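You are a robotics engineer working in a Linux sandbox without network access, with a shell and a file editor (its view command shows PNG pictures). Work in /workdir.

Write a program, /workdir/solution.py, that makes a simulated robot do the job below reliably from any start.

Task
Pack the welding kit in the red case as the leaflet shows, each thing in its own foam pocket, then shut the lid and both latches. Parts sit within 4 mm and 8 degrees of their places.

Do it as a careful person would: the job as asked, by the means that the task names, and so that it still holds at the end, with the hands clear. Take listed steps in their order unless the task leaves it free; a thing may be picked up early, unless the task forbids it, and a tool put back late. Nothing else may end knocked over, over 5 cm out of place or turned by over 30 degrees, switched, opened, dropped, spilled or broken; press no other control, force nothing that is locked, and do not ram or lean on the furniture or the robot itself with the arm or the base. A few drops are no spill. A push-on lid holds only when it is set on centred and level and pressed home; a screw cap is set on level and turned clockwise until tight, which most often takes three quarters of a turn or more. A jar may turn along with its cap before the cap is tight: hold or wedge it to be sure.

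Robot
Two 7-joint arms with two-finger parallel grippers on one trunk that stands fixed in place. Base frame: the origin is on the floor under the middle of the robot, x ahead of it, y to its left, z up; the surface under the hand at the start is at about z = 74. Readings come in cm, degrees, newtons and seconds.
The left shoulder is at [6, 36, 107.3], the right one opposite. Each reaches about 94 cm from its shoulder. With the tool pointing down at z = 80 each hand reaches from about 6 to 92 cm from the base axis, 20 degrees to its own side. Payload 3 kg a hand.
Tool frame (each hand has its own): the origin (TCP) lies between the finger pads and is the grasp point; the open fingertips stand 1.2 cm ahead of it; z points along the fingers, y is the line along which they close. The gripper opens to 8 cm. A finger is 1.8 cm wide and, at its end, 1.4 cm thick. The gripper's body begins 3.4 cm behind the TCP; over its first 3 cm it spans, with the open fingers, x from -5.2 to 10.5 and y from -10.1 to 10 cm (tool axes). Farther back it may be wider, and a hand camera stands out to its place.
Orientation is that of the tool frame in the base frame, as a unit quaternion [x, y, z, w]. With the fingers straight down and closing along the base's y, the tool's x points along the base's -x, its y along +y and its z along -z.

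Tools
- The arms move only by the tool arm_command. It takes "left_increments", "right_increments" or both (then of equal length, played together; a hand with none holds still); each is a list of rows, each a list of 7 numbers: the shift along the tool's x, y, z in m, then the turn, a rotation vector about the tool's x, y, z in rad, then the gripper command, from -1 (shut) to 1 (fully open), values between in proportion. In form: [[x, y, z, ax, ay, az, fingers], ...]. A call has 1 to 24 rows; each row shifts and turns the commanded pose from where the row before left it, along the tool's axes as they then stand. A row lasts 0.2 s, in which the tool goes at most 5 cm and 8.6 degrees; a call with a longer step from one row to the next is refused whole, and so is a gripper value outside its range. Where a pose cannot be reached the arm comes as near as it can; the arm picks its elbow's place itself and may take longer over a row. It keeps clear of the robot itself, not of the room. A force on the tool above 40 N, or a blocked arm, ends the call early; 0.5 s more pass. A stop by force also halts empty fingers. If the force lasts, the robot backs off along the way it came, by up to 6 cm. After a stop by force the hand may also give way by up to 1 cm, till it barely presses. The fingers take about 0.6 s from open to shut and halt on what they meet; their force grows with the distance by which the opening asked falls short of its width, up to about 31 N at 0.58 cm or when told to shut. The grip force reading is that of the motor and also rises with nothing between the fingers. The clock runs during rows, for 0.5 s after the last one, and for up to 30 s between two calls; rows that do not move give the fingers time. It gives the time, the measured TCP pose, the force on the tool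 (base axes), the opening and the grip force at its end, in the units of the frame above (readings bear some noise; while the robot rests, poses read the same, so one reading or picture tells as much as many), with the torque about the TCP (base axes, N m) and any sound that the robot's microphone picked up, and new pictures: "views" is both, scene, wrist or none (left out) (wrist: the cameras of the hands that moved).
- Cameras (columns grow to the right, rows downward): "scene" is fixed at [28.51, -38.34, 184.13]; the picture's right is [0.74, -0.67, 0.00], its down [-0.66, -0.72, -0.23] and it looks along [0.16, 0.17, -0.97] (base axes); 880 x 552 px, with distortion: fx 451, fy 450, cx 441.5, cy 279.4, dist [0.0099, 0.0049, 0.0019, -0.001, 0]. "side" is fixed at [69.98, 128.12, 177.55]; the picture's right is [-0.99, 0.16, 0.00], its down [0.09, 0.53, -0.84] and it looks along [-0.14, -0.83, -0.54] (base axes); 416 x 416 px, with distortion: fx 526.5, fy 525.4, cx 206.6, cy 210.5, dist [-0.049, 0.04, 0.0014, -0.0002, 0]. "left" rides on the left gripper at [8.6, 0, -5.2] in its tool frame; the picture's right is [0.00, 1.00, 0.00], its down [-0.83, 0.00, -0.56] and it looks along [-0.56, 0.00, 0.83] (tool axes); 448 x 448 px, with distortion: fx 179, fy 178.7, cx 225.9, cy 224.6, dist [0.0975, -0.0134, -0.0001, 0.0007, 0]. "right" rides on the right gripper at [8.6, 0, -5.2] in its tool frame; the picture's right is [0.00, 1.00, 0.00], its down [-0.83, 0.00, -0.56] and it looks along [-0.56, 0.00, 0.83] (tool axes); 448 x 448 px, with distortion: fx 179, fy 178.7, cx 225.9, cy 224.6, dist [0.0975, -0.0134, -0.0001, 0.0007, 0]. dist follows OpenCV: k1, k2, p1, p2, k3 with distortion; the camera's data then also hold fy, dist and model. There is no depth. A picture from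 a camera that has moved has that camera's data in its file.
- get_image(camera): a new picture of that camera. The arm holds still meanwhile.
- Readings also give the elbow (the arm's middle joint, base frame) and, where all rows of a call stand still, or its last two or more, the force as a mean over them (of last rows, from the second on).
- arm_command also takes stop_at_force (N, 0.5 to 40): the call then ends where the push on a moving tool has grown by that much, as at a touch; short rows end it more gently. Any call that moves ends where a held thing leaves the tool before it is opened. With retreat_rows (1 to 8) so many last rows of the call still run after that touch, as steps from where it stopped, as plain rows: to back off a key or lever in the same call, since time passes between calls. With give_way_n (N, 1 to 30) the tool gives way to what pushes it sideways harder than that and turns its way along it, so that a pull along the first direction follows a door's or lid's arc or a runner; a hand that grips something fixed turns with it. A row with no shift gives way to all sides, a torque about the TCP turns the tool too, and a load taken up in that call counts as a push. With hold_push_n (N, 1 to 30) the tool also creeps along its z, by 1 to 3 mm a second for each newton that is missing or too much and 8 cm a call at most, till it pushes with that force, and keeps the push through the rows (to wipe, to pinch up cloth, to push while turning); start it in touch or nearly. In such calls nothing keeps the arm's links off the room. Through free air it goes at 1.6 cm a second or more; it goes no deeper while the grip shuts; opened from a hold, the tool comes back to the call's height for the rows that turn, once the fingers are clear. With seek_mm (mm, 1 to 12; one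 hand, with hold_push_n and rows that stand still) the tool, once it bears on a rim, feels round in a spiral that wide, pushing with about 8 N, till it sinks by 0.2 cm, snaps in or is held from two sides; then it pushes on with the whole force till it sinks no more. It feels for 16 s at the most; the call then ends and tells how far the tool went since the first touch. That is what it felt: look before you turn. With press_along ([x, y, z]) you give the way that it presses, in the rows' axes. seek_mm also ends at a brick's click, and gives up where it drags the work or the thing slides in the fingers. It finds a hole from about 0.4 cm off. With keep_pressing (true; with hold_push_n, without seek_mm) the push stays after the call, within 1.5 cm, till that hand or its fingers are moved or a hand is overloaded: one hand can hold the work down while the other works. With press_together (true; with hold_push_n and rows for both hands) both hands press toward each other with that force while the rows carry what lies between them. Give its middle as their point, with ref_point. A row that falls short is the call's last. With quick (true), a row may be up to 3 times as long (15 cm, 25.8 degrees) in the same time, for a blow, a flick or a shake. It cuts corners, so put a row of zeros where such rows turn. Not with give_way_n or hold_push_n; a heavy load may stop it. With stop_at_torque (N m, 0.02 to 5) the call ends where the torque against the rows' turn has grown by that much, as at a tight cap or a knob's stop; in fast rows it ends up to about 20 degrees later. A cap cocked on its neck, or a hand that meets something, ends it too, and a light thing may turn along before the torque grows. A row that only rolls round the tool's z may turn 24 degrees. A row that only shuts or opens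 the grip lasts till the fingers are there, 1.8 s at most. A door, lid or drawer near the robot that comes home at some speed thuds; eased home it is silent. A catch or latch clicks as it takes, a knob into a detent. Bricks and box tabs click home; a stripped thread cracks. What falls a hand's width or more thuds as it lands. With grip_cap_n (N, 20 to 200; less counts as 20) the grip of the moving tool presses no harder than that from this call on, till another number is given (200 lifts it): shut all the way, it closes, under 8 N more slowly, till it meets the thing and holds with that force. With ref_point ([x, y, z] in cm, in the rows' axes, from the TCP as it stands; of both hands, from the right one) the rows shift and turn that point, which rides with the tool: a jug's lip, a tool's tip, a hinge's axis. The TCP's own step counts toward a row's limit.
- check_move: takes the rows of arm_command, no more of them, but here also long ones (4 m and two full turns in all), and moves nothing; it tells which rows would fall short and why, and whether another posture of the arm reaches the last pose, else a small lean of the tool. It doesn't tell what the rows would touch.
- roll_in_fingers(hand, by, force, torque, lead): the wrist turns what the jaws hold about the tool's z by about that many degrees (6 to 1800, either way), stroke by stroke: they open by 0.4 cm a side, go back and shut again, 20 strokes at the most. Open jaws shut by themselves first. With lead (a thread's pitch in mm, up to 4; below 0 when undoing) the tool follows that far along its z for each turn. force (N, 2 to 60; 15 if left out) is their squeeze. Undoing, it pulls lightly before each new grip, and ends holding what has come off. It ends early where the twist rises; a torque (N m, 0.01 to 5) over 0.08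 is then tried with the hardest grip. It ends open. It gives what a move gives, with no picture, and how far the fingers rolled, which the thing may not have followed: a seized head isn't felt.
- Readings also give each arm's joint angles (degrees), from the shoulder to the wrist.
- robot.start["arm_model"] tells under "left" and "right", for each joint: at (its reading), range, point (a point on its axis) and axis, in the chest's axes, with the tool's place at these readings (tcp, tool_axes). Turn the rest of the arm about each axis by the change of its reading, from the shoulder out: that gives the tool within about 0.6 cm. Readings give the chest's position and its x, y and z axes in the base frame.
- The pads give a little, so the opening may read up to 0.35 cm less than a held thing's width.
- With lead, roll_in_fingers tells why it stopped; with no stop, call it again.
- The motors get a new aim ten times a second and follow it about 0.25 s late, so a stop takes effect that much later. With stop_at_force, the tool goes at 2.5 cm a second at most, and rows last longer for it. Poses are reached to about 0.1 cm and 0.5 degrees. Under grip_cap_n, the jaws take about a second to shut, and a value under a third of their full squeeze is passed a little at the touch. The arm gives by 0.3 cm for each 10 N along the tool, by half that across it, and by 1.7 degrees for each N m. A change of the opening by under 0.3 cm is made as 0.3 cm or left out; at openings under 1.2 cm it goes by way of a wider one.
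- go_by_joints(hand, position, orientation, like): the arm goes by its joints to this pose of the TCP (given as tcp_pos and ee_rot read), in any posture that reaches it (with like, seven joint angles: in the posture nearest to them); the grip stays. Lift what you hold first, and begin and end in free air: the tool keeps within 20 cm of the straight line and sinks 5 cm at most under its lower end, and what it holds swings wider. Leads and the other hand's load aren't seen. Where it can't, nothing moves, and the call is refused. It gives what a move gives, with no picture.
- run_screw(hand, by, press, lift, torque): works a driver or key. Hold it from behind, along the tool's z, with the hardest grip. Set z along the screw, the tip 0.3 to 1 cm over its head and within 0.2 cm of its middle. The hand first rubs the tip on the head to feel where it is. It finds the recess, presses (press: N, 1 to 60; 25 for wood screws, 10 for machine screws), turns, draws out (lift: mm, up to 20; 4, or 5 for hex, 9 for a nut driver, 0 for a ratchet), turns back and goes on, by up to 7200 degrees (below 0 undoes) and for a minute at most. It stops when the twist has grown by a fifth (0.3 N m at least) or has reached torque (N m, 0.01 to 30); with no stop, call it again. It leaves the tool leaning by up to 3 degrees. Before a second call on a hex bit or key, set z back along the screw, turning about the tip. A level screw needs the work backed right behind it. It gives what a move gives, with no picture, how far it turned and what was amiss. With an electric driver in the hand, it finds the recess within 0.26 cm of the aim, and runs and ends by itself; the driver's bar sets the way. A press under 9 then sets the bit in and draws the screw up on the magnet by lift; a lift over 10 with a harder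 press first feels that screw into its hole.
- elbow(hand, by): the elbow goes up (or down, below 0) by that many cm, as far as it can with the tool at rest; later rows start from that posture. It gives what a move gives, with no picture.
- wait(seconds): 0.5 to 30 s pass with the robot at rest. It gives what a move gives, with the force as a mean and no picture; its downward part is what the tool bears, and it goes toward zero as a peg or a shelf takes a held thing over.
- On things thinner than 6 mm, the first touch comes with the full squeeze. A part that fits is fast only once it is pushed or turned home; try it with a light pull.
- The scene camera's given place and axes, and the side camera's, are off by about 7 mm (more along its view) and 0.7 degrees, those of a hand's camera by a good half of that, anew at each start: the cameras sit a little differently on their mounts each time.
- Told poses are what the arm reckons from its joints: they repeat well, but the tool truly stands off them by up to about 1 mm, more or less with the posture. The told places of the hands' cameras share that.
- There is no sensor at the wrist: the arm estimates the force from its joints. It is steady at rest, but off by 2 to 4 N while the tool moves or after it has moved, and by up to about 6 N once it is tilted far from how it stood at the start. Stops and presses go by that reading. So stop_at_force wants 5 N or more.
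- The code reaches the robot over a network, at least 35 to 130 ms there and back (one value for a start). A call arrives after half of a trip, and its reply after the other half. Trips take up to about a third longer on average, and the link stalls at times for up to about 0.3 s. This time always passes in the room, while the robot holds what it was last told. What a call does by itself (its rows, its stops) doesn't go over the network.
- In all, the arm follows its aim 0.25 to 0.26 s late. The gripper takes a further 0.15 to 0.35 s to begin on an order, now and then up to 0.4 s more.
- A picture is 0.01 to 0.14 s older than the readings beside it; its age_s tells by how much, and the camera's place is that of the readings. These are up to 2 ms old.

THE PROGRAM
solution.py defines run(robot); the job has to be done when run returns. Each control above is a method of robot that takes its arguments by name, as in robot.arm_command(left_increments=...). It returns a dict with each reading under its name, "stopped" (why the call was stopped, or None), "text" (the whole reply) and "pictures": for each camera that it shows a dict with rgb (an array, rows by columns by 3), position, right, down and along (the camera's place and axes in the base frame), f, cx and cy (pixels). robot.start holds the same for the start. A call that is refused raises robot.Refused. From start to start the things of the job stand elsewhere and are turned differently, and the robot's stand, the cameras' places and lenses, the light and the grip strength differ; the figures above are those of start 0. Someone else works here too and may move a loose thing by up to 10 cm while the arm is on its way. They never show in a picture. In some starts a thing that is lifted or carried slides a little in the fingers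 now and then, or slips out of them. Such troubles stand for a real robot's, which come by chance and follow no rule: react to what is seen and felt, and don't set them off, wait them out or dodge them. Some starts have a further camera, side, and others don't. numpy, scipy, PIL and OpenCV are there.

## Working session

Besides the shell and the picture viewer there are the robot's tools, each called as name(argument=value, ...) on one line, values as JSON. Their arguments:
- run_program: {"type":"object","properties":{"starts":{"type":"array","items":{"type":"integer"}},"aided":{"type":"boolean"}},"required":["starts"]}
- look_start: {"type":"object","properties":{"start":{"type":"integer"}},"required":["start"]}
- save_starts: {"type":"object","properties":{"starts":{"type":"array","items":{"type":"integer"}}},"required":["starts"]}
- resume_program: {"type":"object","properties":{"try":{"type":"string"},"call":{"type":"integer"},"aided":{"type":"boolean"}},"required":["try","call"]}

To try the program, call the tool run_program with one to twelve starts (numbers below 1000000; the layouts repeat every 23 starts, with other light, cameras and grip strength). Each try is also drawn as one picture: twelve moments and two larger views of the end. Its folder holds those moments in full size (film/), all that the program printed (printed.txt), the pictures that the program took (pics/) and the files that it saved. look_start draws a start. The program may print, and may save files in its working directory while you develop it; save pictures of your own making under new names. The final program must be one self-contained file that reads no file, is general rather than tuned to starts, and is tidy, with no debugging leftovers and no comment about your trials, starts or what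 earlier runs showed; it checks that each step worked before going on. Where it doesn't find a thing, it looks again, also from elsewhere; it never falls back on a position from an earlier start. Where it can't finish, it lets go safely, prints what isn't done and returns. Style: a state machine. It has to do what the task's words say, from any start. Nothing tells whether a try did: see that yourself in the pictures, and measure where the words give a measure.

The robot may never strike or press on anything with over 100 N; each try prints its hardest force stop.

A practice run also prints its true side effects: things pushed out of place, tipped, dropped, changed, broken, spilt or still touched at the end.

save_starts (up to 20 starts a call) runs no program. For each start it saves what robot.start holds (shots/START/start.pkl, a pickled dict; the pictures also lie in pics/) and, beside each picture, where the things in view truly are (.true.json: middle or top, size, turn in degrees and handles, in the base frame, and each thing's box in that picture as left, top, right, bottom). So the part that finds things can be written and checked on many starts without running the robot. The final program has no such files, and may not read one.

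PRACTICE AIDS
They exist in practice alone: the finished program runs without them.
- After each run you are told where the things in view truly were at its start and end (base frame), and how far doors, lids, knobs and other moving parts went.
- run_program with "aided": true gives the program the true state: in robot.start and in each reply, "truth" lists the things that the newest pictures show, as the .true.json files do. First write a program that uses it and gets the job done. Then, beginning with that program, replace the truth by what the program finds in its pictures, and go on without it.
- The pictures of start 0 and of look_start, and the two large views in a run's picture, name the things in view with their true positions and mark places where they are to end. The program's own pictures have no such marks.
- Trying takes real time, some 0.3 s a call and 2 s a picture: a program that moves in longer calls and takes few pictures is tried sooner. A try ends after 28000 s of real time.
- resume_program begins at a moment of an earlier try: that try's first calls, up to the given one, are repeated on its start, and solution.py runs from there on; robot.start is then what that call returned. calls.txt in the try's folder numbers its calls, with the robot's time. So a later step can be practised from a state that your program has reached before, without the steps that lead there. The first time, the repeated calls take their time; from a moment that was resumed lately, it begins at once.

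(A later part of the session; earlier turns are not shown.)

```bash
cd /workdir; cat src/c_vision.py src/d_arm.py
```

```text
# ---------------------------------------------------------------------------- pictures

def camera_frame(picture):
    axes = np.array([picture["right"], picture["down"], picture["along"]], float).T
    return frame(picture["position"], Rotation.from_matrix(axes).as_rotvec(degrees=True))


class View:
    """A hand camera's picture, balanced so that the grey of the bench is about 1."""

    def __init__(self, picture, arm):
        self.arm, self.tool = arm, arm.pose
        self.cover = moved(arm.pose, PALM + fingers(arm.width))
        self.focal = np.array([picture["f"], picture.get("fy", picture["f"])], float)
        self.centre = np.array([picture["cx"], picture["cy"]], float)
        self.lens = picture.get("dist", [0] * 5)
        image = np.asarray(picture["rgb"], np.float32)
        pixels = image[:image.shape[0] * 3 // 5:4, ::4].reshape(-1, 3)
        plain = pixels[(np.ptp(pixels, axis=1) < 0.3 * pixels.max(1)) & (pixels.max(1) > 50)]
        self.image = cv2.GaussianBlur(image / np.median(plain if len(plain) > 50 else pixels + 1, 0), (0, 0), 0.6)

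    @property
    def pose(self):
        return self.tool @ self.arm.camera @ self.arm.mount

    @property
    def eye(self):
        return self.pose[:3, 3]

    def project(self, points, pose=None):
        pose = self.pose if pose is None else pose
        local = (points - pose[:3, 3]) @ pose[:3, :3]
        x, y = np.moveaxis(np.clip(local[..., :2] / np.maximum(local[..., 2:], 1e-3), -1.6, 1.6), -1, 0)
        k1, k2, p1, p2, k3 = self.lens
        r = x * x + y * y
        gain = 1 + r * (k1 + r * (k2 + r * k3))
        bent = [x * gain + 2 * p1 * x * y + p2 * (r + 2 * x * x), y * gain + 2 * p2 * x * y + p1 * (r + 2 * y * y)]
        return np.stack(bent, -1) * self.focal + self.centre

    def sample(self, pixels):
        pixels = pixels.astype(np.float32)
        return cv2.remap(self.image, pixels[..., 0], pixels[..., 1], cv2.INTER_CUBIC, None, cv2.BORDER_REPLICATE)

    def sees(self, points, solids=(), grow=0.15):
        pixels = self.project(points)
        inside = ((pixels > 5) & (pixels < np.array(self.image.shape[1::-1]) - 6)).all(-1)
        inside &= (points - self.eye) @ self.pose[:3, 2] > 2
        inside[inside] = ~(hidden(self.cover, self.eye, points[inside], 0.3)
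                           | hidden(solids, self.eye, points[inside], grow))
        return inside

    def edges(self, points, along, out, contrast, reach):
        """Looks across each model edge, up to reach pixels, for the strongest step of its contrast.

        Gives where that lies, the way across the edge and how clear the step is, from 0 to 1.
        """
        pixels = self.project(points)
        tangent = unit(self.project(points + 0.01 * along) - pixels)
        across = tangent[:, ::-1] * (1, -1)
        across *= np.sign(((self.project(points + 0.01 * out) - pixels) * across).sum(1, keepdims=True) + 1e-12)
        offsets = np.arange(-round(reach * 4) - 4, round(reach * 4) + 5) / 4
        lines = pixels[:, None] + offsets[:, None] * across[:, None]
        colours = sum(self.sample(lines + side * tangent[:, None]) for side in (-1, 0, 1)) / 3
        steps = colours[:, 6:] - colours[:, :-6]
        steps = (steps * contrast[:, None, :3]).sum(-1) + np.abs(steps.mean(-1)) * contrast[:, 3:]
        best, rows = steps[:, 1:-1].argmax(1) + 1, np.arange(len(points))
        before, peak, after = (steps[rows, best + k] for k in (-1, 0, 1))
        clear = np.clip(peak / (colours.mean((1, 2)) + 0.15) / 0.04 - 0.4, 0, 1) * (peak >= np.maximum(before, after))
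        offset = offsets[best + 3] + (clear > 0) * (after - before) / (8 * np.abs(2 * peak - before - after) + 1e-9)
        return pixels + offset[:, None] * across, across, clear


def adjust(misses, weights, start, doubt, scale):
    """The values near zero, within their doubt, that make the misses (pixels) small; outliers count little."""
    values = start.copy()
    for _ in range(3):
        miss = misses(values)
        slopes = np.stack([(misses(values + step) - miss) / 1e-3 for step in np.eye(len(values)) * 1e-3], 1)
        weighted = slopes.T * weights / (1 + (miss / scale) ** 2) ** 2
        values -= np.linalg.solve(weighted @ slopes + np.diag(doubt ** -2), weighted @ miss + values / doubt ** 2)
    return values


@dataclass
class Fit:
    """A fitted frame, the share of the edges in view that agree with it, and how many were in view."""
    pose: np.ndarray
    agreement: float = 0.0
    count: int = 0


def fit(views, model, pose, doubt, reaches, solids=(), axes=np.eye(4), arm=None):
    """Fits a thing's frame to the edges of its model, and the mount of an arm's camera if one is given.

    The doubt tells how far the thing may be shifted along the axes, and turned about them.
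    """
    pivot = axes.copy()
    pivot[:3, 3] = pose[:3, 3]
    rest = inverse(pivot) @ pose
    doubt = np.r_[doubt, [0.3] * 3 + [0.5] * 3 if arm else []]
    values = np.r_[np.zeros(6), np.r_[arm.mount[:3, 3], turn_of(arm.mount)] if arm else []]

    def placed(v):
        return pivot @ frame(v[:3], v[3:6]) @ rest

    def misses(v):
        now, mount = placed(v), frame(v[6:9], v[9:]) if arm else None
        return np.concatenate([
            ((view.project(carry(now, points), view.tool @ arm.camera @ mount if arm else None) - found) * across).sum(1)
            for view, points, found, across, _ in matches])

    for reach in reaches:
        pose, matches = placed(values), []
        for view in views:
            edges = model(carry(inverse(pose), view.eye))
            points, along, out, contrast = (column[view.sees(carry(pose, edges[0]), solids)] for column in edges)
            if len(points):
                matches.append((view, points, *view.edges(
                    carry(pose, points), along @ pose[:3, :3].T, out @ pose[:3, :3].T, contrast, reach)))
        if not matches:
            return Fit(pose)
        clear = np.concatenate([match[-1] for match in matches])
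        values = adjust(misses, 2 * clear, values, doubt, max(0.6, reach / 2))
        if arm:
            arm.mount = frame(values[6:9], values[9:])
    slack = np.concatenate([0.3 + 0.025 * view.focal[0] / np.linalg.norm(carry(pose, points) - view.eye, axis=1)
                            for view, points, *_ in matches])
    return Fit(placed(values), np.mean(clear * np.clip(2 - np.abs(misses(values)) / slack, 0, 1)), len(clear))


def plane_points(pose, xs, ys, z):
    return carry(pose, np.stack([*np.meshgrid(xs, ys), np.full((len(ys), len(xs)), z)], -1))


def redness(colours):
    red, green, blue = np.moveaxis(colours, -1, 0)
    return np.clip(((red - np.maximum(green, blue)) / (red + 0.1) - 0.25) * 5, 0, 1) * (green < 1.4 * blue + 0.05)


def spot_case(view):
    """The case's frame, roughly, from its red rim; and how well that matches, up to 1."""
    cell = 0.3
    xs, ys = np.arange(0, 100, cell), np.arange(-80, 50, cell)
    points = plane_points(np.eye(4), xs, ys, BENCH_HEIGHT + FOAM_HEIGHT + RIM)
    red = (redness(view.sample(view.project(points))) * view.sees(points)).astype(np.float32)
    span = np.arange(-90, 91) * cell
    best = (-np.inf, None)
    for yaw in np.arange(-45, 46, 1.5):
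        local = np.abs(plane_points(spin(z=-yaw), span, span, 0))
        inset = np.minimum(11.5 - local[..., 0], 19 - local[..., 1])
        rim, within = np.abs(inset) < 0.3, (inset > 1.2) & (inset < 3)
        match = cv2.filter2D(red, -1, (rim / rim.sum() - within / within.sum()).astype(np.float32),
                             borderType=cv2.BORDER_CONSTANT)
        row, column = np.unravel_index(match.argmax(), match.shape)
        if match.max() > best[0]:
            best = match.max(), frame((xs[column], ys[row], BENCH_HEIGHT + FOAM_HEIGHT), (0, 0, yaw))
    return best[1], best[0]


class TopView:
    """The views merged into one picture from above, sharp at a height over the bench."""

    CELL = 0.2

    def __init__(self, views, bench, height, solids):
        xs, ys = np.arange(-21.2, 46, self.CELL), np.arange(-45, 58, self.CELL)
        points = plane_points(bench, xs, ys, height - FOAM_HEIGHT)
        total, weights = np.zeros(points.shape), np.full(points.shape[:2], 1e-12)
        for view in views:
            far = np.linalg.norm(view.eye - points, axis=-1)
            steep = (view.eye[2] - points[..., 2]) / far
            seen = (steep > 0.45) & (far < 42)
            seen[seen] = view.sees(points[seen], solids)
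            weight = seen * steep ** 10 / far ** 2
            total += weight[..., None] * view.sample(view.project(points))
            weights += weight
        self.points, self.seen, self.yaw = points, weights > 1e-9, heading(bench)
        nearest = ndimage.distance_transform_edt(~self.seen, return_distances=False, return_indices=True)
        shades = np.log(np.maximum(total / weights[..., None], 0) + 0.1)[tuple(nearest)].astype(np.float32)
        self.light = shades.mean(-1)
        self.tint = (shades - self.light[..., None]) @ np.exp(np.radians([0, 120, 240]) * 1j)

    def showing(self, colour):
        """How strongly each cell shows a colour."""
        if colour in HUES:
            hue, spread_of_hue = HUES[colour]
            off = np.angle(self.tint * np.exp(-1j * np.radians(hue)), deg=True)
            return np.minimum(np.abs(self.tint), 0.7) * np.exp(-(off / spread_of_hue) ** 2)
        return self.light * (-1 if colour in ("dark", "hole") else 1) - 0.5 * np.abs(self.tint)

    def match(self, kind, rest):
        """How well the kind's colours match at each cell, with its frame at rest over that cell."""
        cells = int((kind.radius + 3) / self.CELL)
        points = plane_points(np.eye(4), *[np.arange(-cells, cells + 1) * self.CELL] * 2, 0)
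        tops = np.array([solid.moved(rest).met(np.array([0, 0, 1e3]), points) for solid in kind.solids])
        colours = np.where(np.isfinite(tops.min(0)), np.array([s.colour for s in kind.solids])[tops.argmin(0)], "")
        scores = []
        for colour in kind.colours:
            inside = (colours == colour) | (colours == "hole") & (colour == "dark")
            if inside.any():
                around = ndimage.binary_dilation(inside, iterations=2 if kind.radius < 1.5 else 4) & ~inside
                scores.append(cv2.filter2D(self.showing(colour).astype(np.float32), -1,
                                           (inside / inside.sum() - around / around.sum()).astype(np.float32)))
        return np.prod(np.maximum(scores, 0), axis=0) ** (1 / len(scores))

    def guesses(self, kind, rest, free, count):
        """Frames in which a part of that kind may rest, at up to count places among the free cells."""
        yaws = np.arange(0, kind.repeat or (1 if rest[2, 2] > 0.9 else 360), 10)
        scores = np.array([self.match(kind, spin(z=yaw) @ rest) for yaw in yaws])
        best = scores.max(0) * (self.seen & free)
        rows, columns = np.nonzero((best == ndimage.maximum_filter(best, 13)) & (best > 0.02))
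        for k in np.argsort(-best[rows, columns])[:count]:
            by_yaw = scores[:, rows[k], columns[k]]
            peaks = (by_yaw >= np.maximum(np.roll(by_yaw, 1), np.roll(by_yaw, -1))) & (by_yaw > 0.85 * by_yaw.max())
            for yaw in yaws[peaks][np.argsort(-by_yaw[peaks])[:4]]:
                yield frame((*self.points[rows[k], columns[k], :2], BENCH_HEIGHT), (0, 0, self.yaw + yaw)) @ rest


# ---------------------------------------------------------------------------- the arms

class Setback(Exception):
    """A step did not work out as planned."""


@dataclass
class Load:
    """A part in the fingers, with its frame in the tool's and the width at which it is held."""
    kind: Kind
    pose: np.ndarray
    width: float


class Arm:
    """One arm: its readings, its kinematics with the elbow up, and its moves."""

    BODY = Skin(cloud(PALM + CAMERA_BODY + WRIST, 1.1), 3.5)
    FINGER = Skin(cloud(FINGER, 0.4), 1.2)
    ELBOW_PLAY = np.array([0.5, 0.5, 1, 1, 1, 1.5, 1.5, 1.5, 1.5, 1.5, 1])
    CENTRING = np.array([0, 0, 1.0, 0, 0.15, 0, 0])
    JOINT_MARGINS = np.array([[10, -10], [8, -8], [20, -20], [30, -5], [20, -20], [8, -8], [10, -10]])

    def __init__(self, robot, side):
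        self.robot, self.side = robot, side
        model = robot.start["arm_model"][side]
        chest = frame(robot.start["chest position"])
        chest[:3, :3] = np.transpose(robot.start["chest axes"])
        self.rest_angles = np.array(model["at"], float)
        self.limits = np.array(model["range"], float) + self.JOINT_MARGINS
        self.pivots = carry(chest, model["point"])
        self.axes = unit(np.array(model["axis"]) @ chest[:3, :3].T)
        self.shoulder, self.sense = self.pivots[0], np.sign(self.axes[0, 2])
        self.column = disc(11, -35, 8).moved(frame(self.shoulder))
        self.parking = tool(self.shoulder + (32, 0, 20))
        self.read(robot.start)
        self.camera = inverse(self.pose) @ camera_frame(robot.start["pictures"][side])
        self.mount = np.eye(4)
        self.load = None
        self.rest_pose = self.aim = self.pose
        self.opening = min(self.width, FULL_OPENING)

    def read(self, reply):
        self.reply = reply
        self.pose = frame(reply[self.side + "_tcp_pos"],
                          Rotation.from_quat(reply[self.side + "_ee_rot"]).as_rotvec(degrees=True))
        self.width = reply[self.side + "_width"]
        self.force = np.array(reply[self.side + "_contact_force"], float)
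        self.angles = np.array(reply[self.side + "_joint angles"], float)

    # Kinematics

    def chain(self, angles):
        """The joints' points and axes and the tool's pose, for each row of joint angles."""
        motion = np.tile(np.eye(4), (len(angles), 1, 1))
        pivots, axes = [], []
        for pivot, axis, change in zip(self.pivots, self.axes, np.radians(angles - self.rest_angles).T):
            pivots.append(motion[:, :3, :3] @ pivot + motion[:, :3, 3])
            axes.append(motion[:, :3, :3] @ axis)
            step = np.tile(np.eye(4), (len(angles), 1, 1))
            step[:, :3, :3] = Rotation.from_rotvec(change[:, None] * axis).as_matrix()
            step[:, :3, 3] = pivot - step[:, :3, :3] @ pivot
            motion = motion @ step
        return np.stack(pivots, 1), np.stack(axes, 1), motion @ self.rest_pose

    def postures(self, poses, swivel=0.0):
        """The joint angles for each pose, with the third near swivel, and whether they are well in range."""
        poses = np.array(poses)
        wrists = poses[:, :3, 3] - 21 * poses[:, :3, 2] - self.shoulder
        bearing = np.degrees(np.arctan2(wrists[:, 1], wrists[:, 0]))
        yaw = np.degrees(np.arctan2(-poses[:, 0, 1] - poses[:, 1, 0], poses[:, 1, 1] - poses[:, 0, 0]))
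        middle = self.limits[6].mean()
        usual = np.array([0, 0, swivel, 125, 0, 55, 0], float)
        angles = np.tile(usual * (1, 1, 0, 1, 1, 1, 1), (len(poses), 1))
        angles[:, 0] = self.sense * bearing
        angles[:, 6] = middle + (self.sense * (bearing - yaw) - middle + 180) % 360 - 180
        for pull in np.geomspace(0.3, 3e-4, 14):
            pivots, axes, reached = self.chain(angles)
            twist = Rotation.from_matrix(poses[:, :3, :3] @ reached[:, :3, :3].transpose(0, 2, 1)).as_rotvec()
            miss = np.c_[(poses - reached)[:, :3, 3] / 30, twist]
            slopes = np.concatenate([np.cross(axes, reached[:, None, :3, 3] - pivots) / 30, axes], 2)
            change = np.linalg.solve(slopes @ slopes.transpose(0, 2, 1) + pull * np.diag(self.CENTRING + 0.02),
                                     slopes @ miss[..., None] + pull * (self.CENTRING * np.radians(usual - angles))[..., None])
            angles += np.degrees(np.clip(change[..., 0], -0.5, 0.5))
        inside = ((angles >= self.limits[:, 0]) & (angles <= self.limits[:, 1])).all(1)
        return angles, inside & (np.abs(miss).max(1) < 0.002)

    def links(self, angles):
        """Balls that cover the links: their middles for each row of joint angles, and their radii."""
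        pivots, axes, _ = self.chain(angles)
        wrist, inward, back = pivots[:, 5], axes[:, 5] * self.sense, unit(pivots[:, 3] - pivots[:, 5])
        back = axes[:, 4] * np.sign((axes[:, 4] * back).sum(1, keepdims=True))
        balls = [(wrist + along * back + aside * inward, radius) for along, aside, radius in (
            (0, 1, 5.5), (0, 7.5, 5.8), (7, 7.5, 5.5), (14, 5, 6.5), (21, 1.5, 7), (29, 0, 7), (36, 0, 7.5))]
        balls += [(pivots[:, 3] + aside * axes[:, 3], 7.5) for aside in (-5, 5)]
        balls += [(pivots[:, 2], 7.5), ((pivots[:, 2] + pivots[:, 0]) / 2, 7)]
        return np.stack([middle for middle, _ in balls], 1), np.array([radius for _, radius in balls])

    def hand_room(self, poses, solids, opening, load=None, enough=1.5):
        """How much room the hand has to spare at each pose; below zero if it touches."""
        aside = np.zeros_like(poses)
        aside[:, :3, 3] = poses[:, :3, 1] * np.reshape(opening, (-1, 1)) / 2
        skins = [(poses, self.BODY, 0.3), (poses + aside, self.FINGER, 0), ((poses - aside) @ spin(z=180), self.FINGER, 0)]
        spare = np.full(len(poses), float(enough))
        for at, skin, pad in skins + ([(poses @ load.pose, load.kind.skin, 0)] if load else []):
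            free = spare > -0.5
            spare[free] = np.minimum(spare[free], skin.clearance(solids + [self.column], at[free], enough + pad) - pad)
        return spare

    def link_room(self, angles, solids):
        middles, radii = self.links(angles)
        return (distance(solids, middles) - radii - self.ELBOW_PLAY).min(1)

    def room_in(self, angles, solids, opening, load=None, enough=1.5):
        """How much room the whole arm has to spare in each posture."""
        return np.minimum(self.link_room(angles, solids),
                          self.hand_room(self.chain(angles)[2], solids, opening, load, enough))

    def room(self, poses, solids, opening, load=None, enough=1.5, swivel=0.0):
        """How much room the whole arm has to spare at each pose; below zero where it cannot reach."""
        poses = np.reshape(poses, (-1, 4, 4))
        spare = self.hand_room(poses, solids, opening, load, enough)
        free = spare > -0.3
        if free.any():
            angles, reachable = self.postures(poses[free], swivel)
            spare[free] = np.where(reachable, np.minimum(spare[free], self.link_room(angles, solids)), -1)
        return spare

    def solids(self, pose=None):
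        """The arm as an obstacle, where it is or with its tool at a pose."""
        middles, radii = self.links(self.angles[None] if pose is None else self.postures([pose])[0])
        hand = PALM + CAMERA_BODY + WRIST + fingers(self.width)
        hand += moved(self.load.pose, self.load.kind.solids) if self.load else []
        return (moved(self.pose if pose is None else pose, hand) + [self.column]
                + [disc(r + 1, -r, r).moved(frame(middle)) for middle, r in zip(middles[0], radii)])

    # Moves

    def command(self, rows, **options):
        self.read(self.robot.arm_command(**{self.side + "_increments": rows}, **options))
        return self.reply["stopped"]

    def row(self, step=np.eye(4)):
        return [*map(float, step[:3, 3] / 100), *map(float, np.radians(turn_of(step))),
                float(np.clip(2 * self.opening / FULL_OPENING - 1, -1, 1))]

    def travel(self, *goals, step=2.0, turn=4.0, **options):
        """Goes straight through the poses, in rows of at most step and turn. Tells whether it was stopped."""
        poses = [self.aim]
        for goal in goals:
            start, change = poses[-1], inverse(poses[-1]) @ goal
            count = max(1, int(np.ceil(max(np.divide(apart(start, goal), (step, turn))) - 1e-6)))
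            poses += [start @ frame(change[:3, 3] * share, turn_of(change) * share)
                      for share in np.arange(1, count + 1) / count]
        rows = [self.row(inverse(a) @ b) for a, b in zip(poses, poses[1:])]
        for first in range(0, len(rows), 24):
            if self.command(rows[first:first + 24], **options):
                self.aim = self.pose
                return True
        self.aim = poses[-1]
        return False

    def move(self, *goals, **options):
        """Goes straight through the poses, where nothing should be in the way."""
        self.travel(*goals, **options)
        self.check_arrival()

    def swing(self, pose, angles):
        """Goes by the joints to a pose in a posture."""
        self.read(self.robot.go_by_joints(hand=self.side, position=pose[:3, 3].tolist(), like=angles.tolist(),
                                          orientation=Rotation.from_matrix(pose[:3, :3]).as_quat().tolist()))
        self.aim = pose
        self.check_arrival()

    def check_arrival(self):
        far, angle = apart(self.pose, self.aim)
        if self.reply["stopped"] or far > 1.0 or angle > 4:
            self.aim = self.pose
            raise Setback(f"the {self.side} arm did not get through ({self.reply['stopped'] or 'out of reach'})")

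    def grip(self, opening, squeeze=200):
        self.opening = float(np.clip(opening, 0, FULL_OPENING))
        self.command([self.row()] * 4, grip_cap_n=squeeze)

    def look(self):
        self.command([self.row()], views="wrist")
        return View(self.reply["pictures"][self.side], self)
```

```bash
cd /workdir; cat src/e_scene.py src/f_plan.py
```

```text
# ---------------------------------------------------------------------------- what is known

@dataclass(eq=False)
class Part:
    """A thing that lies loose, and the views in which it was last seen from near by."""
    kind: Kind
    pose: np.ndarray
    views: tuple = ()

    @property
    def solids(self):
        return moved(self.pose, self.kind.solids)


class Scene:
    """The case with its lid, the furniture round it, and the things that are loose or packed."""

    def __init__(self, case):
        self.case = self.bench = case
        self.lid = LID_OPEN
        self.loose = []
        self.packed = {}

    def fixtures(self, lid=None, flaps=FLAPS):
        lid = lid_frame(self.lid if lid is None else lid)
        return moved(self.bench, [BENCH] + FURNITURE) + moved(self.case, [FOAM] + TRAY + moved(lid, LID + flaps))

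    def things(self, without=None):
        return ([solid for part in self.loose if part is not without for solid in part.solids]
                + [solid for pocket, pose in self.packed.items() for solid in moved(self.case @ pose, pocket.kind.solids)])

    def empty_pockets(self):
        return [pocket for pocket in POCKETS if pocket not in self.packed]

    def missing(self, kind):
        """How many parts of a kind are neither packed nor found."""
        wanted = sum(pocket.kind is kind for pocket in self.empty_pockets()) if kind.pockets else 1
        return wanted - sum(part.kind is kind for part in self.loose)

    def fit_case(self, views, reaches, arm=None, solids=()):
        """Fits the case's frame to the mouths of the empty pockets."""
        edges = joined([pocket.edges for pocket in self.empty_pockets()])
        doubt = (1, 1, 0.003, 0.02, 0.02, 2) if arm else (1, 1, 0.08, 0.08, 0.08, 2)
        return fit(views, lambda eye: edges, level(self.case, FOAM_TOP), doubt, reaches,
                   moved(self.case, TRAY) + self.things() + list(solids), arm=arm)

    def fit_part(self, views, part, reaches=(6, 4, 2.5, 1.5, 1.5)):
        doubt = (0.5, 0.5, 0.05 if len(views) > 1 else 0.01, 0.05, 0.05, 8)
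        near = [view for view in views if np.linalg.norm(view.eye - part.pose[:3, 3]) < 30 + part.kind.radius]
        reaches = (12, 9, *reaches) if part.kind is WELDER else reaches
        return fit(near, part.kind.edges, part.pose, doubt, reaches, self.fixtures()[1:] + self.things(part))

    def detect(self, views):
        """Looks in the views for the things that are missing, the plainest first."""
        solids = moved(self.bench, FURNITURE) + moved(self.case, TRAY + moved(lid_frame(self.lid), LID))
        tops = {}
        for group in ([WELDER], [BLOCK], [TAPE], [FOOT], [KEY], [MARKER], [COUPLER], CUPS + NOSES, [BOLT]):
            wanted, finds = sum(self.missing(kind) for kind in group), []
            if not wanted:
                continue
            focus = group[0].focus
            top = tops[focus] = tops.get(focus) or TopView(views, self.bench, focus, solids)
            low = top.points[top.seen] * (1, 1, 0) + (0, 0, BENCH_HEIGHT + 1.5)
            free = top.seen.copy()
            free[top.seen] = distance(moved(self.case, [FOAM]) + self.things(), low) > 0.8
            for kind in group:
                for pose in top.guesses(kind, np.eye(4), free, 3 + wanted * (3 if kind is BOLT else 1)):
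                    found = self.fit_part(views, Part(kind, pose), (5, 3, 1.5))
                    finds.append((found.agreement * found.count / (found.count + 20), Part(kind, found.pose)))
            settled = []
            for score, part in sorted(finds, key=lambda find: -find[0]):
                if score > 0.45 and all(apart(part.pose, other.pose)[0] > part.kind.radius for other in settled):
                    settled.append(part)
                    if self.missing(part.kind) > 0:
                        self.loose.append(part)


# ---------------------------------------------------------------------------- planning

TILTS = (0, -8, 8, -15, 15, -22, 22, -28, 28, 34, 40, 46, 52)


@dataclass(eq=False)
class Grasp:
    """The tool's frame in a part's, before the fingers close and after. A plain one is fit for packing."""
    before: np.ndarray
    after: np.ndarray
    width: float
    span: float
    cost: float = 0.0
    lift: float = 0.5
    rise: float = 4.5
    flat: float = 0.0
    plain: bool = True

    def way(self, pose):
        """The poses by which the tool leaves a part at a pose: up, then back along itself or flatter."""
        at = pose @ self.before
        lifted = shift(z=self.lift) @ at
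        return [at, lifted, shift(*(-self.flat * unit(at[:2, 2]))) @ lifted @ shift(z=self.rise / at[2, 2])]


@lru_cache(None)
def grasps(kind):
    """All the ways to take a part of this kind, the best first."""
    pad = np.array([(x, 0, z) for x in np.linspace(-0.9, 0.9, 19) for z in np.linspace(-1.2, FINGERTIP, 25)])
    result = []
    for grip, tilt in itertools.product(kind.grips, TILTS):
        tilted = tool((0, 0, 0)) @ spin(y=tilt)
        x, _, z = carry(tilted, pad).T
        sunk = x[z < z.min() + min(1.3, kind.height - grip.at[2])]
        tilted = shift(-(sunk.min() + sunk.max()) / 2, 0, -z.min()) @ tilted
        for skew, lean in [(0, 0)] + [(skew, 0) for skew in grip.skews] + [(0, lean) for lean in grip.leans]:
            span = (grip.width + np.ptp(sunk) * abs(np.sin(np.radians(skew)))) / np.cos(np.radians(skew))
            rise = max(0.0, (span / 2 + 2) * abs(np.sin(np.radians(lean))) + 0.2 - grip.at[2])
            cost = 0.08 * abs(tilt) + 0.08 * abs(skew) + 0.3 * abs(lean) + 0.4 * np.hypot(*grip.at[:2])
            for yaw in grip.yaws if span + 0.6 < FULL_OPENING else ():
                before, after = (frame(np.add(grip.at, (0, 0, rise)), (0, 0, yaw + off)) @ spin(x=lean) @ tilted
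                                 for off in (skew, 0))
                if not skew or distance(kind.solids, carry(before, cloud(fingers(span + 0.6), 0.5))).min() > 0.05:
                    grasp = Grasp(before, after, grip.width, span, cost, 1.6 if skew else 0.5,
                                  plain=abs(tilt) <= 15 and not skew and not lean)
                    result += [grasp] + [replace(grasp, cost=cost + 1, rise=2.3 - grasp.lift, flat=flat, plain=False)
                                         for flat in (0, 2.5) if tilt >= 15]
    return sorted(result, key=lambda grasp: grasp.cost)


def plain_grasps(kind):
    return [grasp for grasp in grasps(kind) if grasp.plain]


def held(load):
    """The grasp in which a load is."""
    return Grasp(inverse(load.pose), inverse(load.pose), load.width, load.width)


@dataclass
class LidHold:
    """An arm holds the lid by a latch's lip, with a tilt that changes from low to open."""
    arm: Arm
    latch: float
    tilts: tuple
    low: float

    def pose(self, case, angle):
        at = carry(lid_frame(angle), (-16.5, self.latch, 2.4))
        return case @ tool(at) @ spin(y=np.interp(angle, (self.low, LID_OPEN), self.tilts))

    def arc(self, case, start, end, step=2.5):
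        return [self.pose(case, angle) for angle in np.linspace(start, end, int(abs(end - start) / step) + 2)]


@dataclass
class Pick:
    """A planned pick. With a pull, the shut fingers only press on the part and draw it that far."""
    arm: Arm
    part: Part
    grasp: Grasp
    opening: float
    hold: LidHold = None
    direct: bool = False
    pull: np.ndarray = None


class Router:
    """Finds the postures through which an arm can swing, as it is now, without touching."""

    LEVERS = np.array([1.1, 1.1, 0.9, 0.8, 0.35, 0.35, 0.18])
    WANTED = 0.9

    def __init__(self, arm, solids, chance):
        self.arm, self.solids, self.chance = arm, solids, chance

    def room(self, angles, enough=1.2):
        arm = self.arm
        return arm.room_in(np.array(angles), self.solids, max(arm.opening, arm.width), arm.load, enough)

    def lengths(self, a, b):
        return np.linalg.norm((a - b) * self.LEVERS, axis=-1)

    def route(self, goal):
        """The stops on the way to the goal, as poses and postures."""
        arm, ends = self.arm, [self.arm.aim, goal]
        nodes = [goal] + [end @ shift(z=-back) for end in ends for back in (7, 15)]
        for end, facing, up, back in itertools.product(ends, ends, (4, 10, 20), (0, 14)):
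            nodes.append(shift(*(end[:3, 3] - facing[:3, 3] + (-back, 0, up))) @ facing)
        angles, reachable = arm.postures(nodes)
        vias = angles[1:][reachable[1:] & (self.room(angles[1:]) > 0.5)]
        ends = [arm.angles, angles[0]]
        path = reachable[0] and (self.shortest(np.vstack([ends, vias]), 25) or self.explore(ends))
        if not path:
            raise Setback(f"the {arm.side} arm has no clear way")
        stops = np.vstack([np.linspace(a, b, 2 + int(self.lengths(a, b) / 45))[1:] for a, b in zip(path, path[1:])])
        return list(zip([*arm.chain(stops)[2][:-1], goal], stops))

    def shortest(self, nodes, tries, clear=()):
        """The shortest clear path from the first node to the second; legs are checked as they are needed."""
        rooms, lengths, clear = self.room(nodes), self.lengths(nodes[:, None], nodes), set(clear)
        costs = lengths + 4
        for _ in range(tries):
            before, path = dijkstra(costs, indices=1, return_predecessors=True)[1], [0]
            if before[0] < 0:
                break
            while path[-1] != 1:
                path.append(before[path[-1]])
            for a, b in set(zip(path, path[1:])) - clear:
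                leg = np.linspace(nodes[a], nodes[b], 3 + int(lengths[a, b] / 1.2))
                if self.room(leg).min() < min(self.WANTED, rooms[a] - 0.15, rooms[b] - 0.15):
                    costs[a, b] = costs[b, a] = 0
                    break
                clear.add((a, b))
            else:
                return list(nodes[path])
        return None

    def explore(self, ends):
        """Grows a tree of short clear legs from each end until the two meet."""
        trees = [[([end], room)] for end, room in zip(ends, self.room(ends, 6))]
        for turn in range(240):
            tree, other = trees[turn % 2], trees[1 - turn % 2]
            heads, goals = (np.array([chain[-1] for chain, _ in t]) for t in (tree, other))
            rooms, gaps = np.array([room for _, room in tree]), self.lengths(heads[:, None], goals)
            roomy = np.argsort(self.chance.normal(0, 1.5, len(tree)) - rooms)[:4]
            near = np.argsort(gaps.min(1) - 4 * rooms + self.chance.normal(0, 8, len(tree)))[:4]
            sources = np.r_[near, np.resize(np.r_[roomy, near], 16)]
            steps = self.chance.normal(0, 1, (len(sources), 7)) * self.chance.uniform(1, 6, (len(sources), 1))
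            steps = steps * (1, 1, 0.4, 1, 0.6, 1, 1) / self.LEVERS
            steps[:len(near)] = goals[gaps[near].argmin(1)] - heads[near]
            steps *= np.minimum(1, 12 / (self.lengths(steps, 0) + 1e-9))[:, None]
            rays = heads[sources, None] + np.linspace(0.125, 1, 8)[:, None] * steps[:, None]
            found = self.room(rays.reshape(-1, 7), 6).reshape(-1, 8)
            good = ((found > np.minimum(self.WANTED, rooms[sources] - 0.02)[:, None])
                    & (np.abs(rays - self.arm.limits.mean(1)) < np.ptp(self.arm.limits, axis=1) / 2 + 3).all(-1))
            for k, (source, count) in enumerate(zip(sources, good.cumprod(1).sum(1))):
                if k < len(near) and count == 8 and gaps[source].min() < 12:
                    path = (tree[source][0] + other[gaps[source].argmin()][0][::-1])[::1 - 2 * (turn % 2)]
                    order = [0, *range(2, len(path)), 1]
                    nodes = np.array([path[0], path[-1], *path[1:-1]])
                    return self.shortest(nodes, 150, zip(order, order[1:])) or path
                if count > 1:
                    tree.append((tree[source][0] + [rays[k, count - 1]], found[k, count - 1]))
        return None


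class Planner:
    """Finds routes, viewpoints, grasps and resting places that the arms can take without touching."""

    PLACE_HOVER = 4.3
    RELEASE = 0.4

    def __init__(self, scene, arms):
        self.scene, self.arms = scene, arms
        self.chance = np.random.default_rng(0)
        self.whim = 0.0

    def other(self, arm):
        return self.arms[arm is self.arms[0]]

    def jitter(self, count):
        """Random costs, so that a step that has failed is planned differently."""
        return self.whim * self.chance.random(count)

    def obstacles(self, arm, hold=None, without=None):
        """What is in an arm's way while the other one is parked or holds the lid."""
        other = self.other(arm)
        pose = hold.pose(self.scene.case, hold.low) if hold else other.parking
        return self.scene.fixtures(hold.low if hold else None) + self.scene.things(without) + other.solids(pose)

    def route(self, arm, goal):
        """A way that also stays above any small thing that has not been seen yet."""
        bench, *solids = self.scene.fixtures() + self.scene.things() + self.other(arm).solids()
        lowest = arm.hand_room(np.array([arm.aim, goal]), [bench], arm.opening, arm.load, 5).min()
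        return Router(arm, solids + [bench.moved(shift(z=np.clip(lowest - 1.2, 0, 3.5)))], self.chance).route(goal)

    def viewpoint(self, arms, target, far, hold=None, facing=None, oblique=0.0):
        """An arm and a pose from which its camera sees a point from about so far and so oblique."""
        poses, costs = [], []
        for yaw, tilt, up, scale in itertools.product(range(0, 360, 30), (0, 20, -20), (0, 17, 34), (1, 1.35, 1.8)):
            pose = tool((0, 0, 0), yaw) @ spin(y=tilt)
            way = (pose @ spin(y=up - CAMERA_SLANT))[:3, 2]
            poses.append(shift(*(target - way * far * scale - pose[:3, :3] @ CAMERA_AT)) @ pose)
            costs.append(abs(CAMERA_SLANT - up - tilt - oblique) + 0.6 * abs(tilt) + 0.2 * up + 60 * (scale - 1))
        best = (np.inf, None, None)
        for arm in arms:
            solids = self.obstacles(arm, hold)
            totals = (np.array(costs) + 10 * self.jitter(len(costs)) + 0.3 * np.linalg.norm(target - arm.shoulder)
                      + [0.15 * apart(pose, arm.aim if facing is None else facing)[1] for pose in poses])
            for batch in np.array_split(np.argsort(totals), 9):
                rooms = arm.room([poses[k] for k in batch], solids, FULL_OPENING)
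                good = [k for k, room in zip(batch, rooms) if room > 1.2 and poses[k][2, 3] > BENCH_HEIGHT + 6
                        and not hidden(solids, carry(poses[k], CAMERA_AT), target[None] + (0, 0, 1), 0, 0.75).any()]
                if good:
                    best = min(best, (totals[good[0]], arm, poses[good[0]]), key=lambda option: option[0])
                    break
        if best[1] is None:
            raise Setback("no camera gets a view of that place")
        return best[1:]

    def insertions(self, arm, options, pocket, margin=0.1):
        """For each grasp: the cost of packing with it, and the part's frame in the pocket's as it is let go."""
        kind = pocket.kind
        solids = self.scene.fixtures(LID_OPEN) + self.scene.things() + self.other(arm).solids(self.other(arm).parking)
        turns = [spin(z=yaw) for yaw in np.arange(0, 360, kind.repeat or 15)]
        seats = np.array([[self.scene.case @ pocket.pose @ turn @ grasp.after for turn in turns] for grasp in options])
        seats, same = np.unique(np.round(seats.reshape(-1, 4, 4), 6) + 0.0, axis=0, return_inverse=True)
        openings = np.zeros(len(seats))
        openings[same.ravel()] = np.repeat([grasp.width + self.RELEASE for grasp in options], len(turns))
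        costs, heights = np.full(len(seats), np.inf), np.zeros(len(seats))
        untried = arm.room(shift(z=kind.depth + self.PLACE_HOVER) @ seats, solids, openings) > margin + 0.4
        for height in np.arange(0, kind.depth - margin - 0.1, 0.1):
            if untried.any():
                rooms = arm.room(shift(z=height) @ seats[untried], solids, openings[untried], enough=0.3)
                costs[untried] = np.where(rooms > margin / 2, 4 * height + 5 * (0.3 - rooms), np.inf)
                heights[untried] = height
                untried &= np.isinf(costs)
        costs += self.jitter(len(seats)) + [0.004 * apart(seat, tool(seat[:3, 3]))[1] for seat in seats]
        return [(costs[row].min(), shift(z=heights[row][costs[row].argmin()]) @ turns[costs[row].argmin()])
                for row in same.reshape(len(options), -1)]

    def pickups(self, arm, kind, options, pose, solids):
        """For each grasp: the cost of taking a part at a pose with it, and how wide to open for that."""
        ways = np.array([grasp.way(pose) for grasp in options])
        ways = np.concatenate([ways, (ways[:, 1:2] + ways[:, 2:]) / 2], 1)
        spans = np.array([grasp.span for grasp in options])
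        costs, openings = np.full(len(ways), np.inf), np.zeros(len(ways))
        free = min(0.2, kind.skin.clearance(solids, pose[None], 1)[0] - 0.05)
        for play in (1.2, 0.6):
            chosen = np.flatnonzero(np.isinf(costs) & (spans + play <= FULL_OPENING))
            least = np.full(len(ways), 0.4)
            for stage, extra in enumerate((0, 0, 0.4, 0)):
                rooms = arm.room(ways[chosen, stage], solids, spans[chosen] + play, enough=0.4 + extra) - extra
                carried = ways[chosen, stage] @ np.reshape([inverse(options[k].after) for k in chosen], (-1, 4, 4))
                least[chosen] = np.minimum(least[chosen], rooms)
                chosen = chosen[(rooms > 0.1) & (kind.skin.clearance(solids, carried, 0.3) > free)]
            costs[chosen] = [options[k].cost + 8 * (0.4 - least[k]) + 2 * (1.2 - play) for k in chosen]
            openings[chosen] = spans[chosen] + play
        for k in np.flatnonzero(np.isfinite(costs)):
            at = ways[k, 0]
            costs[k] += 0.004 * apart(at, tool(at[:3, 3]))[1] + 0.04 * np.linalg.norm(at[:3, 3] - arm.shoulder)
        return costs + self.jitter(len(ways)), openings

    def picks(self, part, options, holds):
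        """The ways to take a part with these grasps while the lid is held so, each with its cost."""
        result = []
        for hold in holds:
            for arm in [self.other(hold.arm)] if hold else self.arms:
                costs, openings = self.pickups(arm, part.kind, options, part.pose, self.obstacles(arm, hold, part))
                result += [(costs[k], Pick(arm, part, options[k], openings[k], hold))
                           for k in np.flatnonzero(np.isfinite(costs))]
        return sorted(result, key=lambda way: way[0])

    def direct_pick(self, part, pocket, holds):
        """The best pick after which the part can go straight into its pocket."""
        ways, totals = self.picks(part, plain_grasps(part.kind), holds), []
        for arm in self.arms:
            own = [(cost, pick) for cost, pick in ways if pick.arm is arm]
            if own:
                packings = self.insertions(arm, [pick.grasp for _, pick in own], pocket)
                totals += [(cost + more, pick) for (cost, pick), (more, _) in zip(own, packings) if np.isfinite(more)]
        return replace(min(totals, key=lambda way: way[0])[1], direct=True) if totals else None

    def pick(self, part, pocket, hold=None):
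        """The best way to get a part: straight into its pocket if that can be, else by a resting place."""
        pick = self.direct_pick(part, pocket, [hold])
        if pick:
            return pick
        holds = [None] + [hold if hold and hold.arm is other.arm else other for other in self.lid_holds()]
        ways = self.picks(part, grasps(part.kind), holds)
        ways.sort(key=lambda way: way[0] + 3 * (way[1].hold is not hold))
        for _, pick in ways[:6]:
            load = Load(part.kind, inverse(pick.grasp.after), pick.grasp.width)
            if self.resting_place(pick.arm, load, pocket, part.pose, pick.hold, part) is not None:
                return pick
        return None

    def resting_place(self, arm, load, pocket, near, hold=None, without=None):
        """A frame on the bench at which the load can be set down, to be packed from there."""
        scene, kind, options = self.scene, load.kind, plain_grasps(load.kind)
        packing = {hand: [grasp for grasp, (cost, _) in zip(options, self.insertions(hand, options, pocket, 0.12))
                          if np.isfinite(cost)] for hand in self.arms}
        spots = plane_points(scene.bench, np.arange(-18, 25, 2.0), np.arange(-42, 48, 2.0), -FOAM_HEIGHT).reshape(-1, 3)
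        things = scene.fixtures(LID_OPEN)[1:] + scene.things(without)
        spots = spots[distance(things, spots + (0, 0, 1.5)) > 3]
        turns = np.array([spin(z=yaw) for yaw in range(0, 360, 15 if kind.repeat else 45)])
        poses = (np.array([frame(spot) for spot in spots]).reshape(-1, 1, 4, 4) @ turns).reshape(-1, 4, 4)
        bounds = moved(scene.bench, [box(-40, -20.6, -60, 150, -5, 5), box(10, 48, -27, 27, -5, 5)])
        rooms = Skin(cloud(kind.solids, 1.5), 3).clearance(things + bounds, poses, 4)
        costs = 0.04 * np.linalg.norm((poses - near)[:, :3, 3], axis=1) - rooms + self.jitter(len(poses))
        poses = poses[[k for k in np.argsort(costs) if rooms[k] > 1.0]]
        now, later = self.obstacles(arm, hold, without), scene.fixtures(LID_OPEN) + scene.things(without)
        for first in range(0, len(poses), 200):
            batch = poses[first:first + 200]
            batch = batch[arm.room(batch @ inverse(load.pose), now, load.width + 1.2) > 0.1]
            for pose in batch[::len(batch) // 5 + 1]:
                if (np.isfinite(self.pickups(arm, kind, [held(load)], pose, now)[0][0])
                        and any(np.isfinite(self.pickups(hand, kind, choice, pose, later)[0]).sum() > 1
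                                for hand, choice in packing.items() if choice)):
                    return pose
        return None

    def lid_holds(self, lows=(12, 20, 30)):
        """For each arm that can, its best way of taking the lid down to one of these angles."""
        scene, holds = self.scene, []
        for arm in self.arms:
            choices = itertools.product(lows, LATCHES, (0, -15, 15, 30), (-10, -25, -40, -55))
            others = scene.things() + self.other(arm).solids(self.other(arm).parking)
            for low, latch, *tilts in sorted(choices, key=lambda c: (
                    2 * c[0] - 1.5 * c[1] * np.sign(arm.shoulder[1]) + 0.4 * abs(c[2]) + 0.2 * abs(c[3]))):
                hold, angles = LidHold(arm, latch, tuple(tilts), low), np.linspace(low, LID_OPEN, 6)
                poses = [hold.pose(scene.case, angle) for angle in angles]
                if arm.postures(poses + [poses[-1] @ shift(z=-4)])[1].all() and all(
                        arm.room(pose, scene.fixtures(angle, []) + others, 5)[0] > 0.3
                        for pose, angle in zip(poses, angles)):
                    holds.append(hold)
                    break
        return holds
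```

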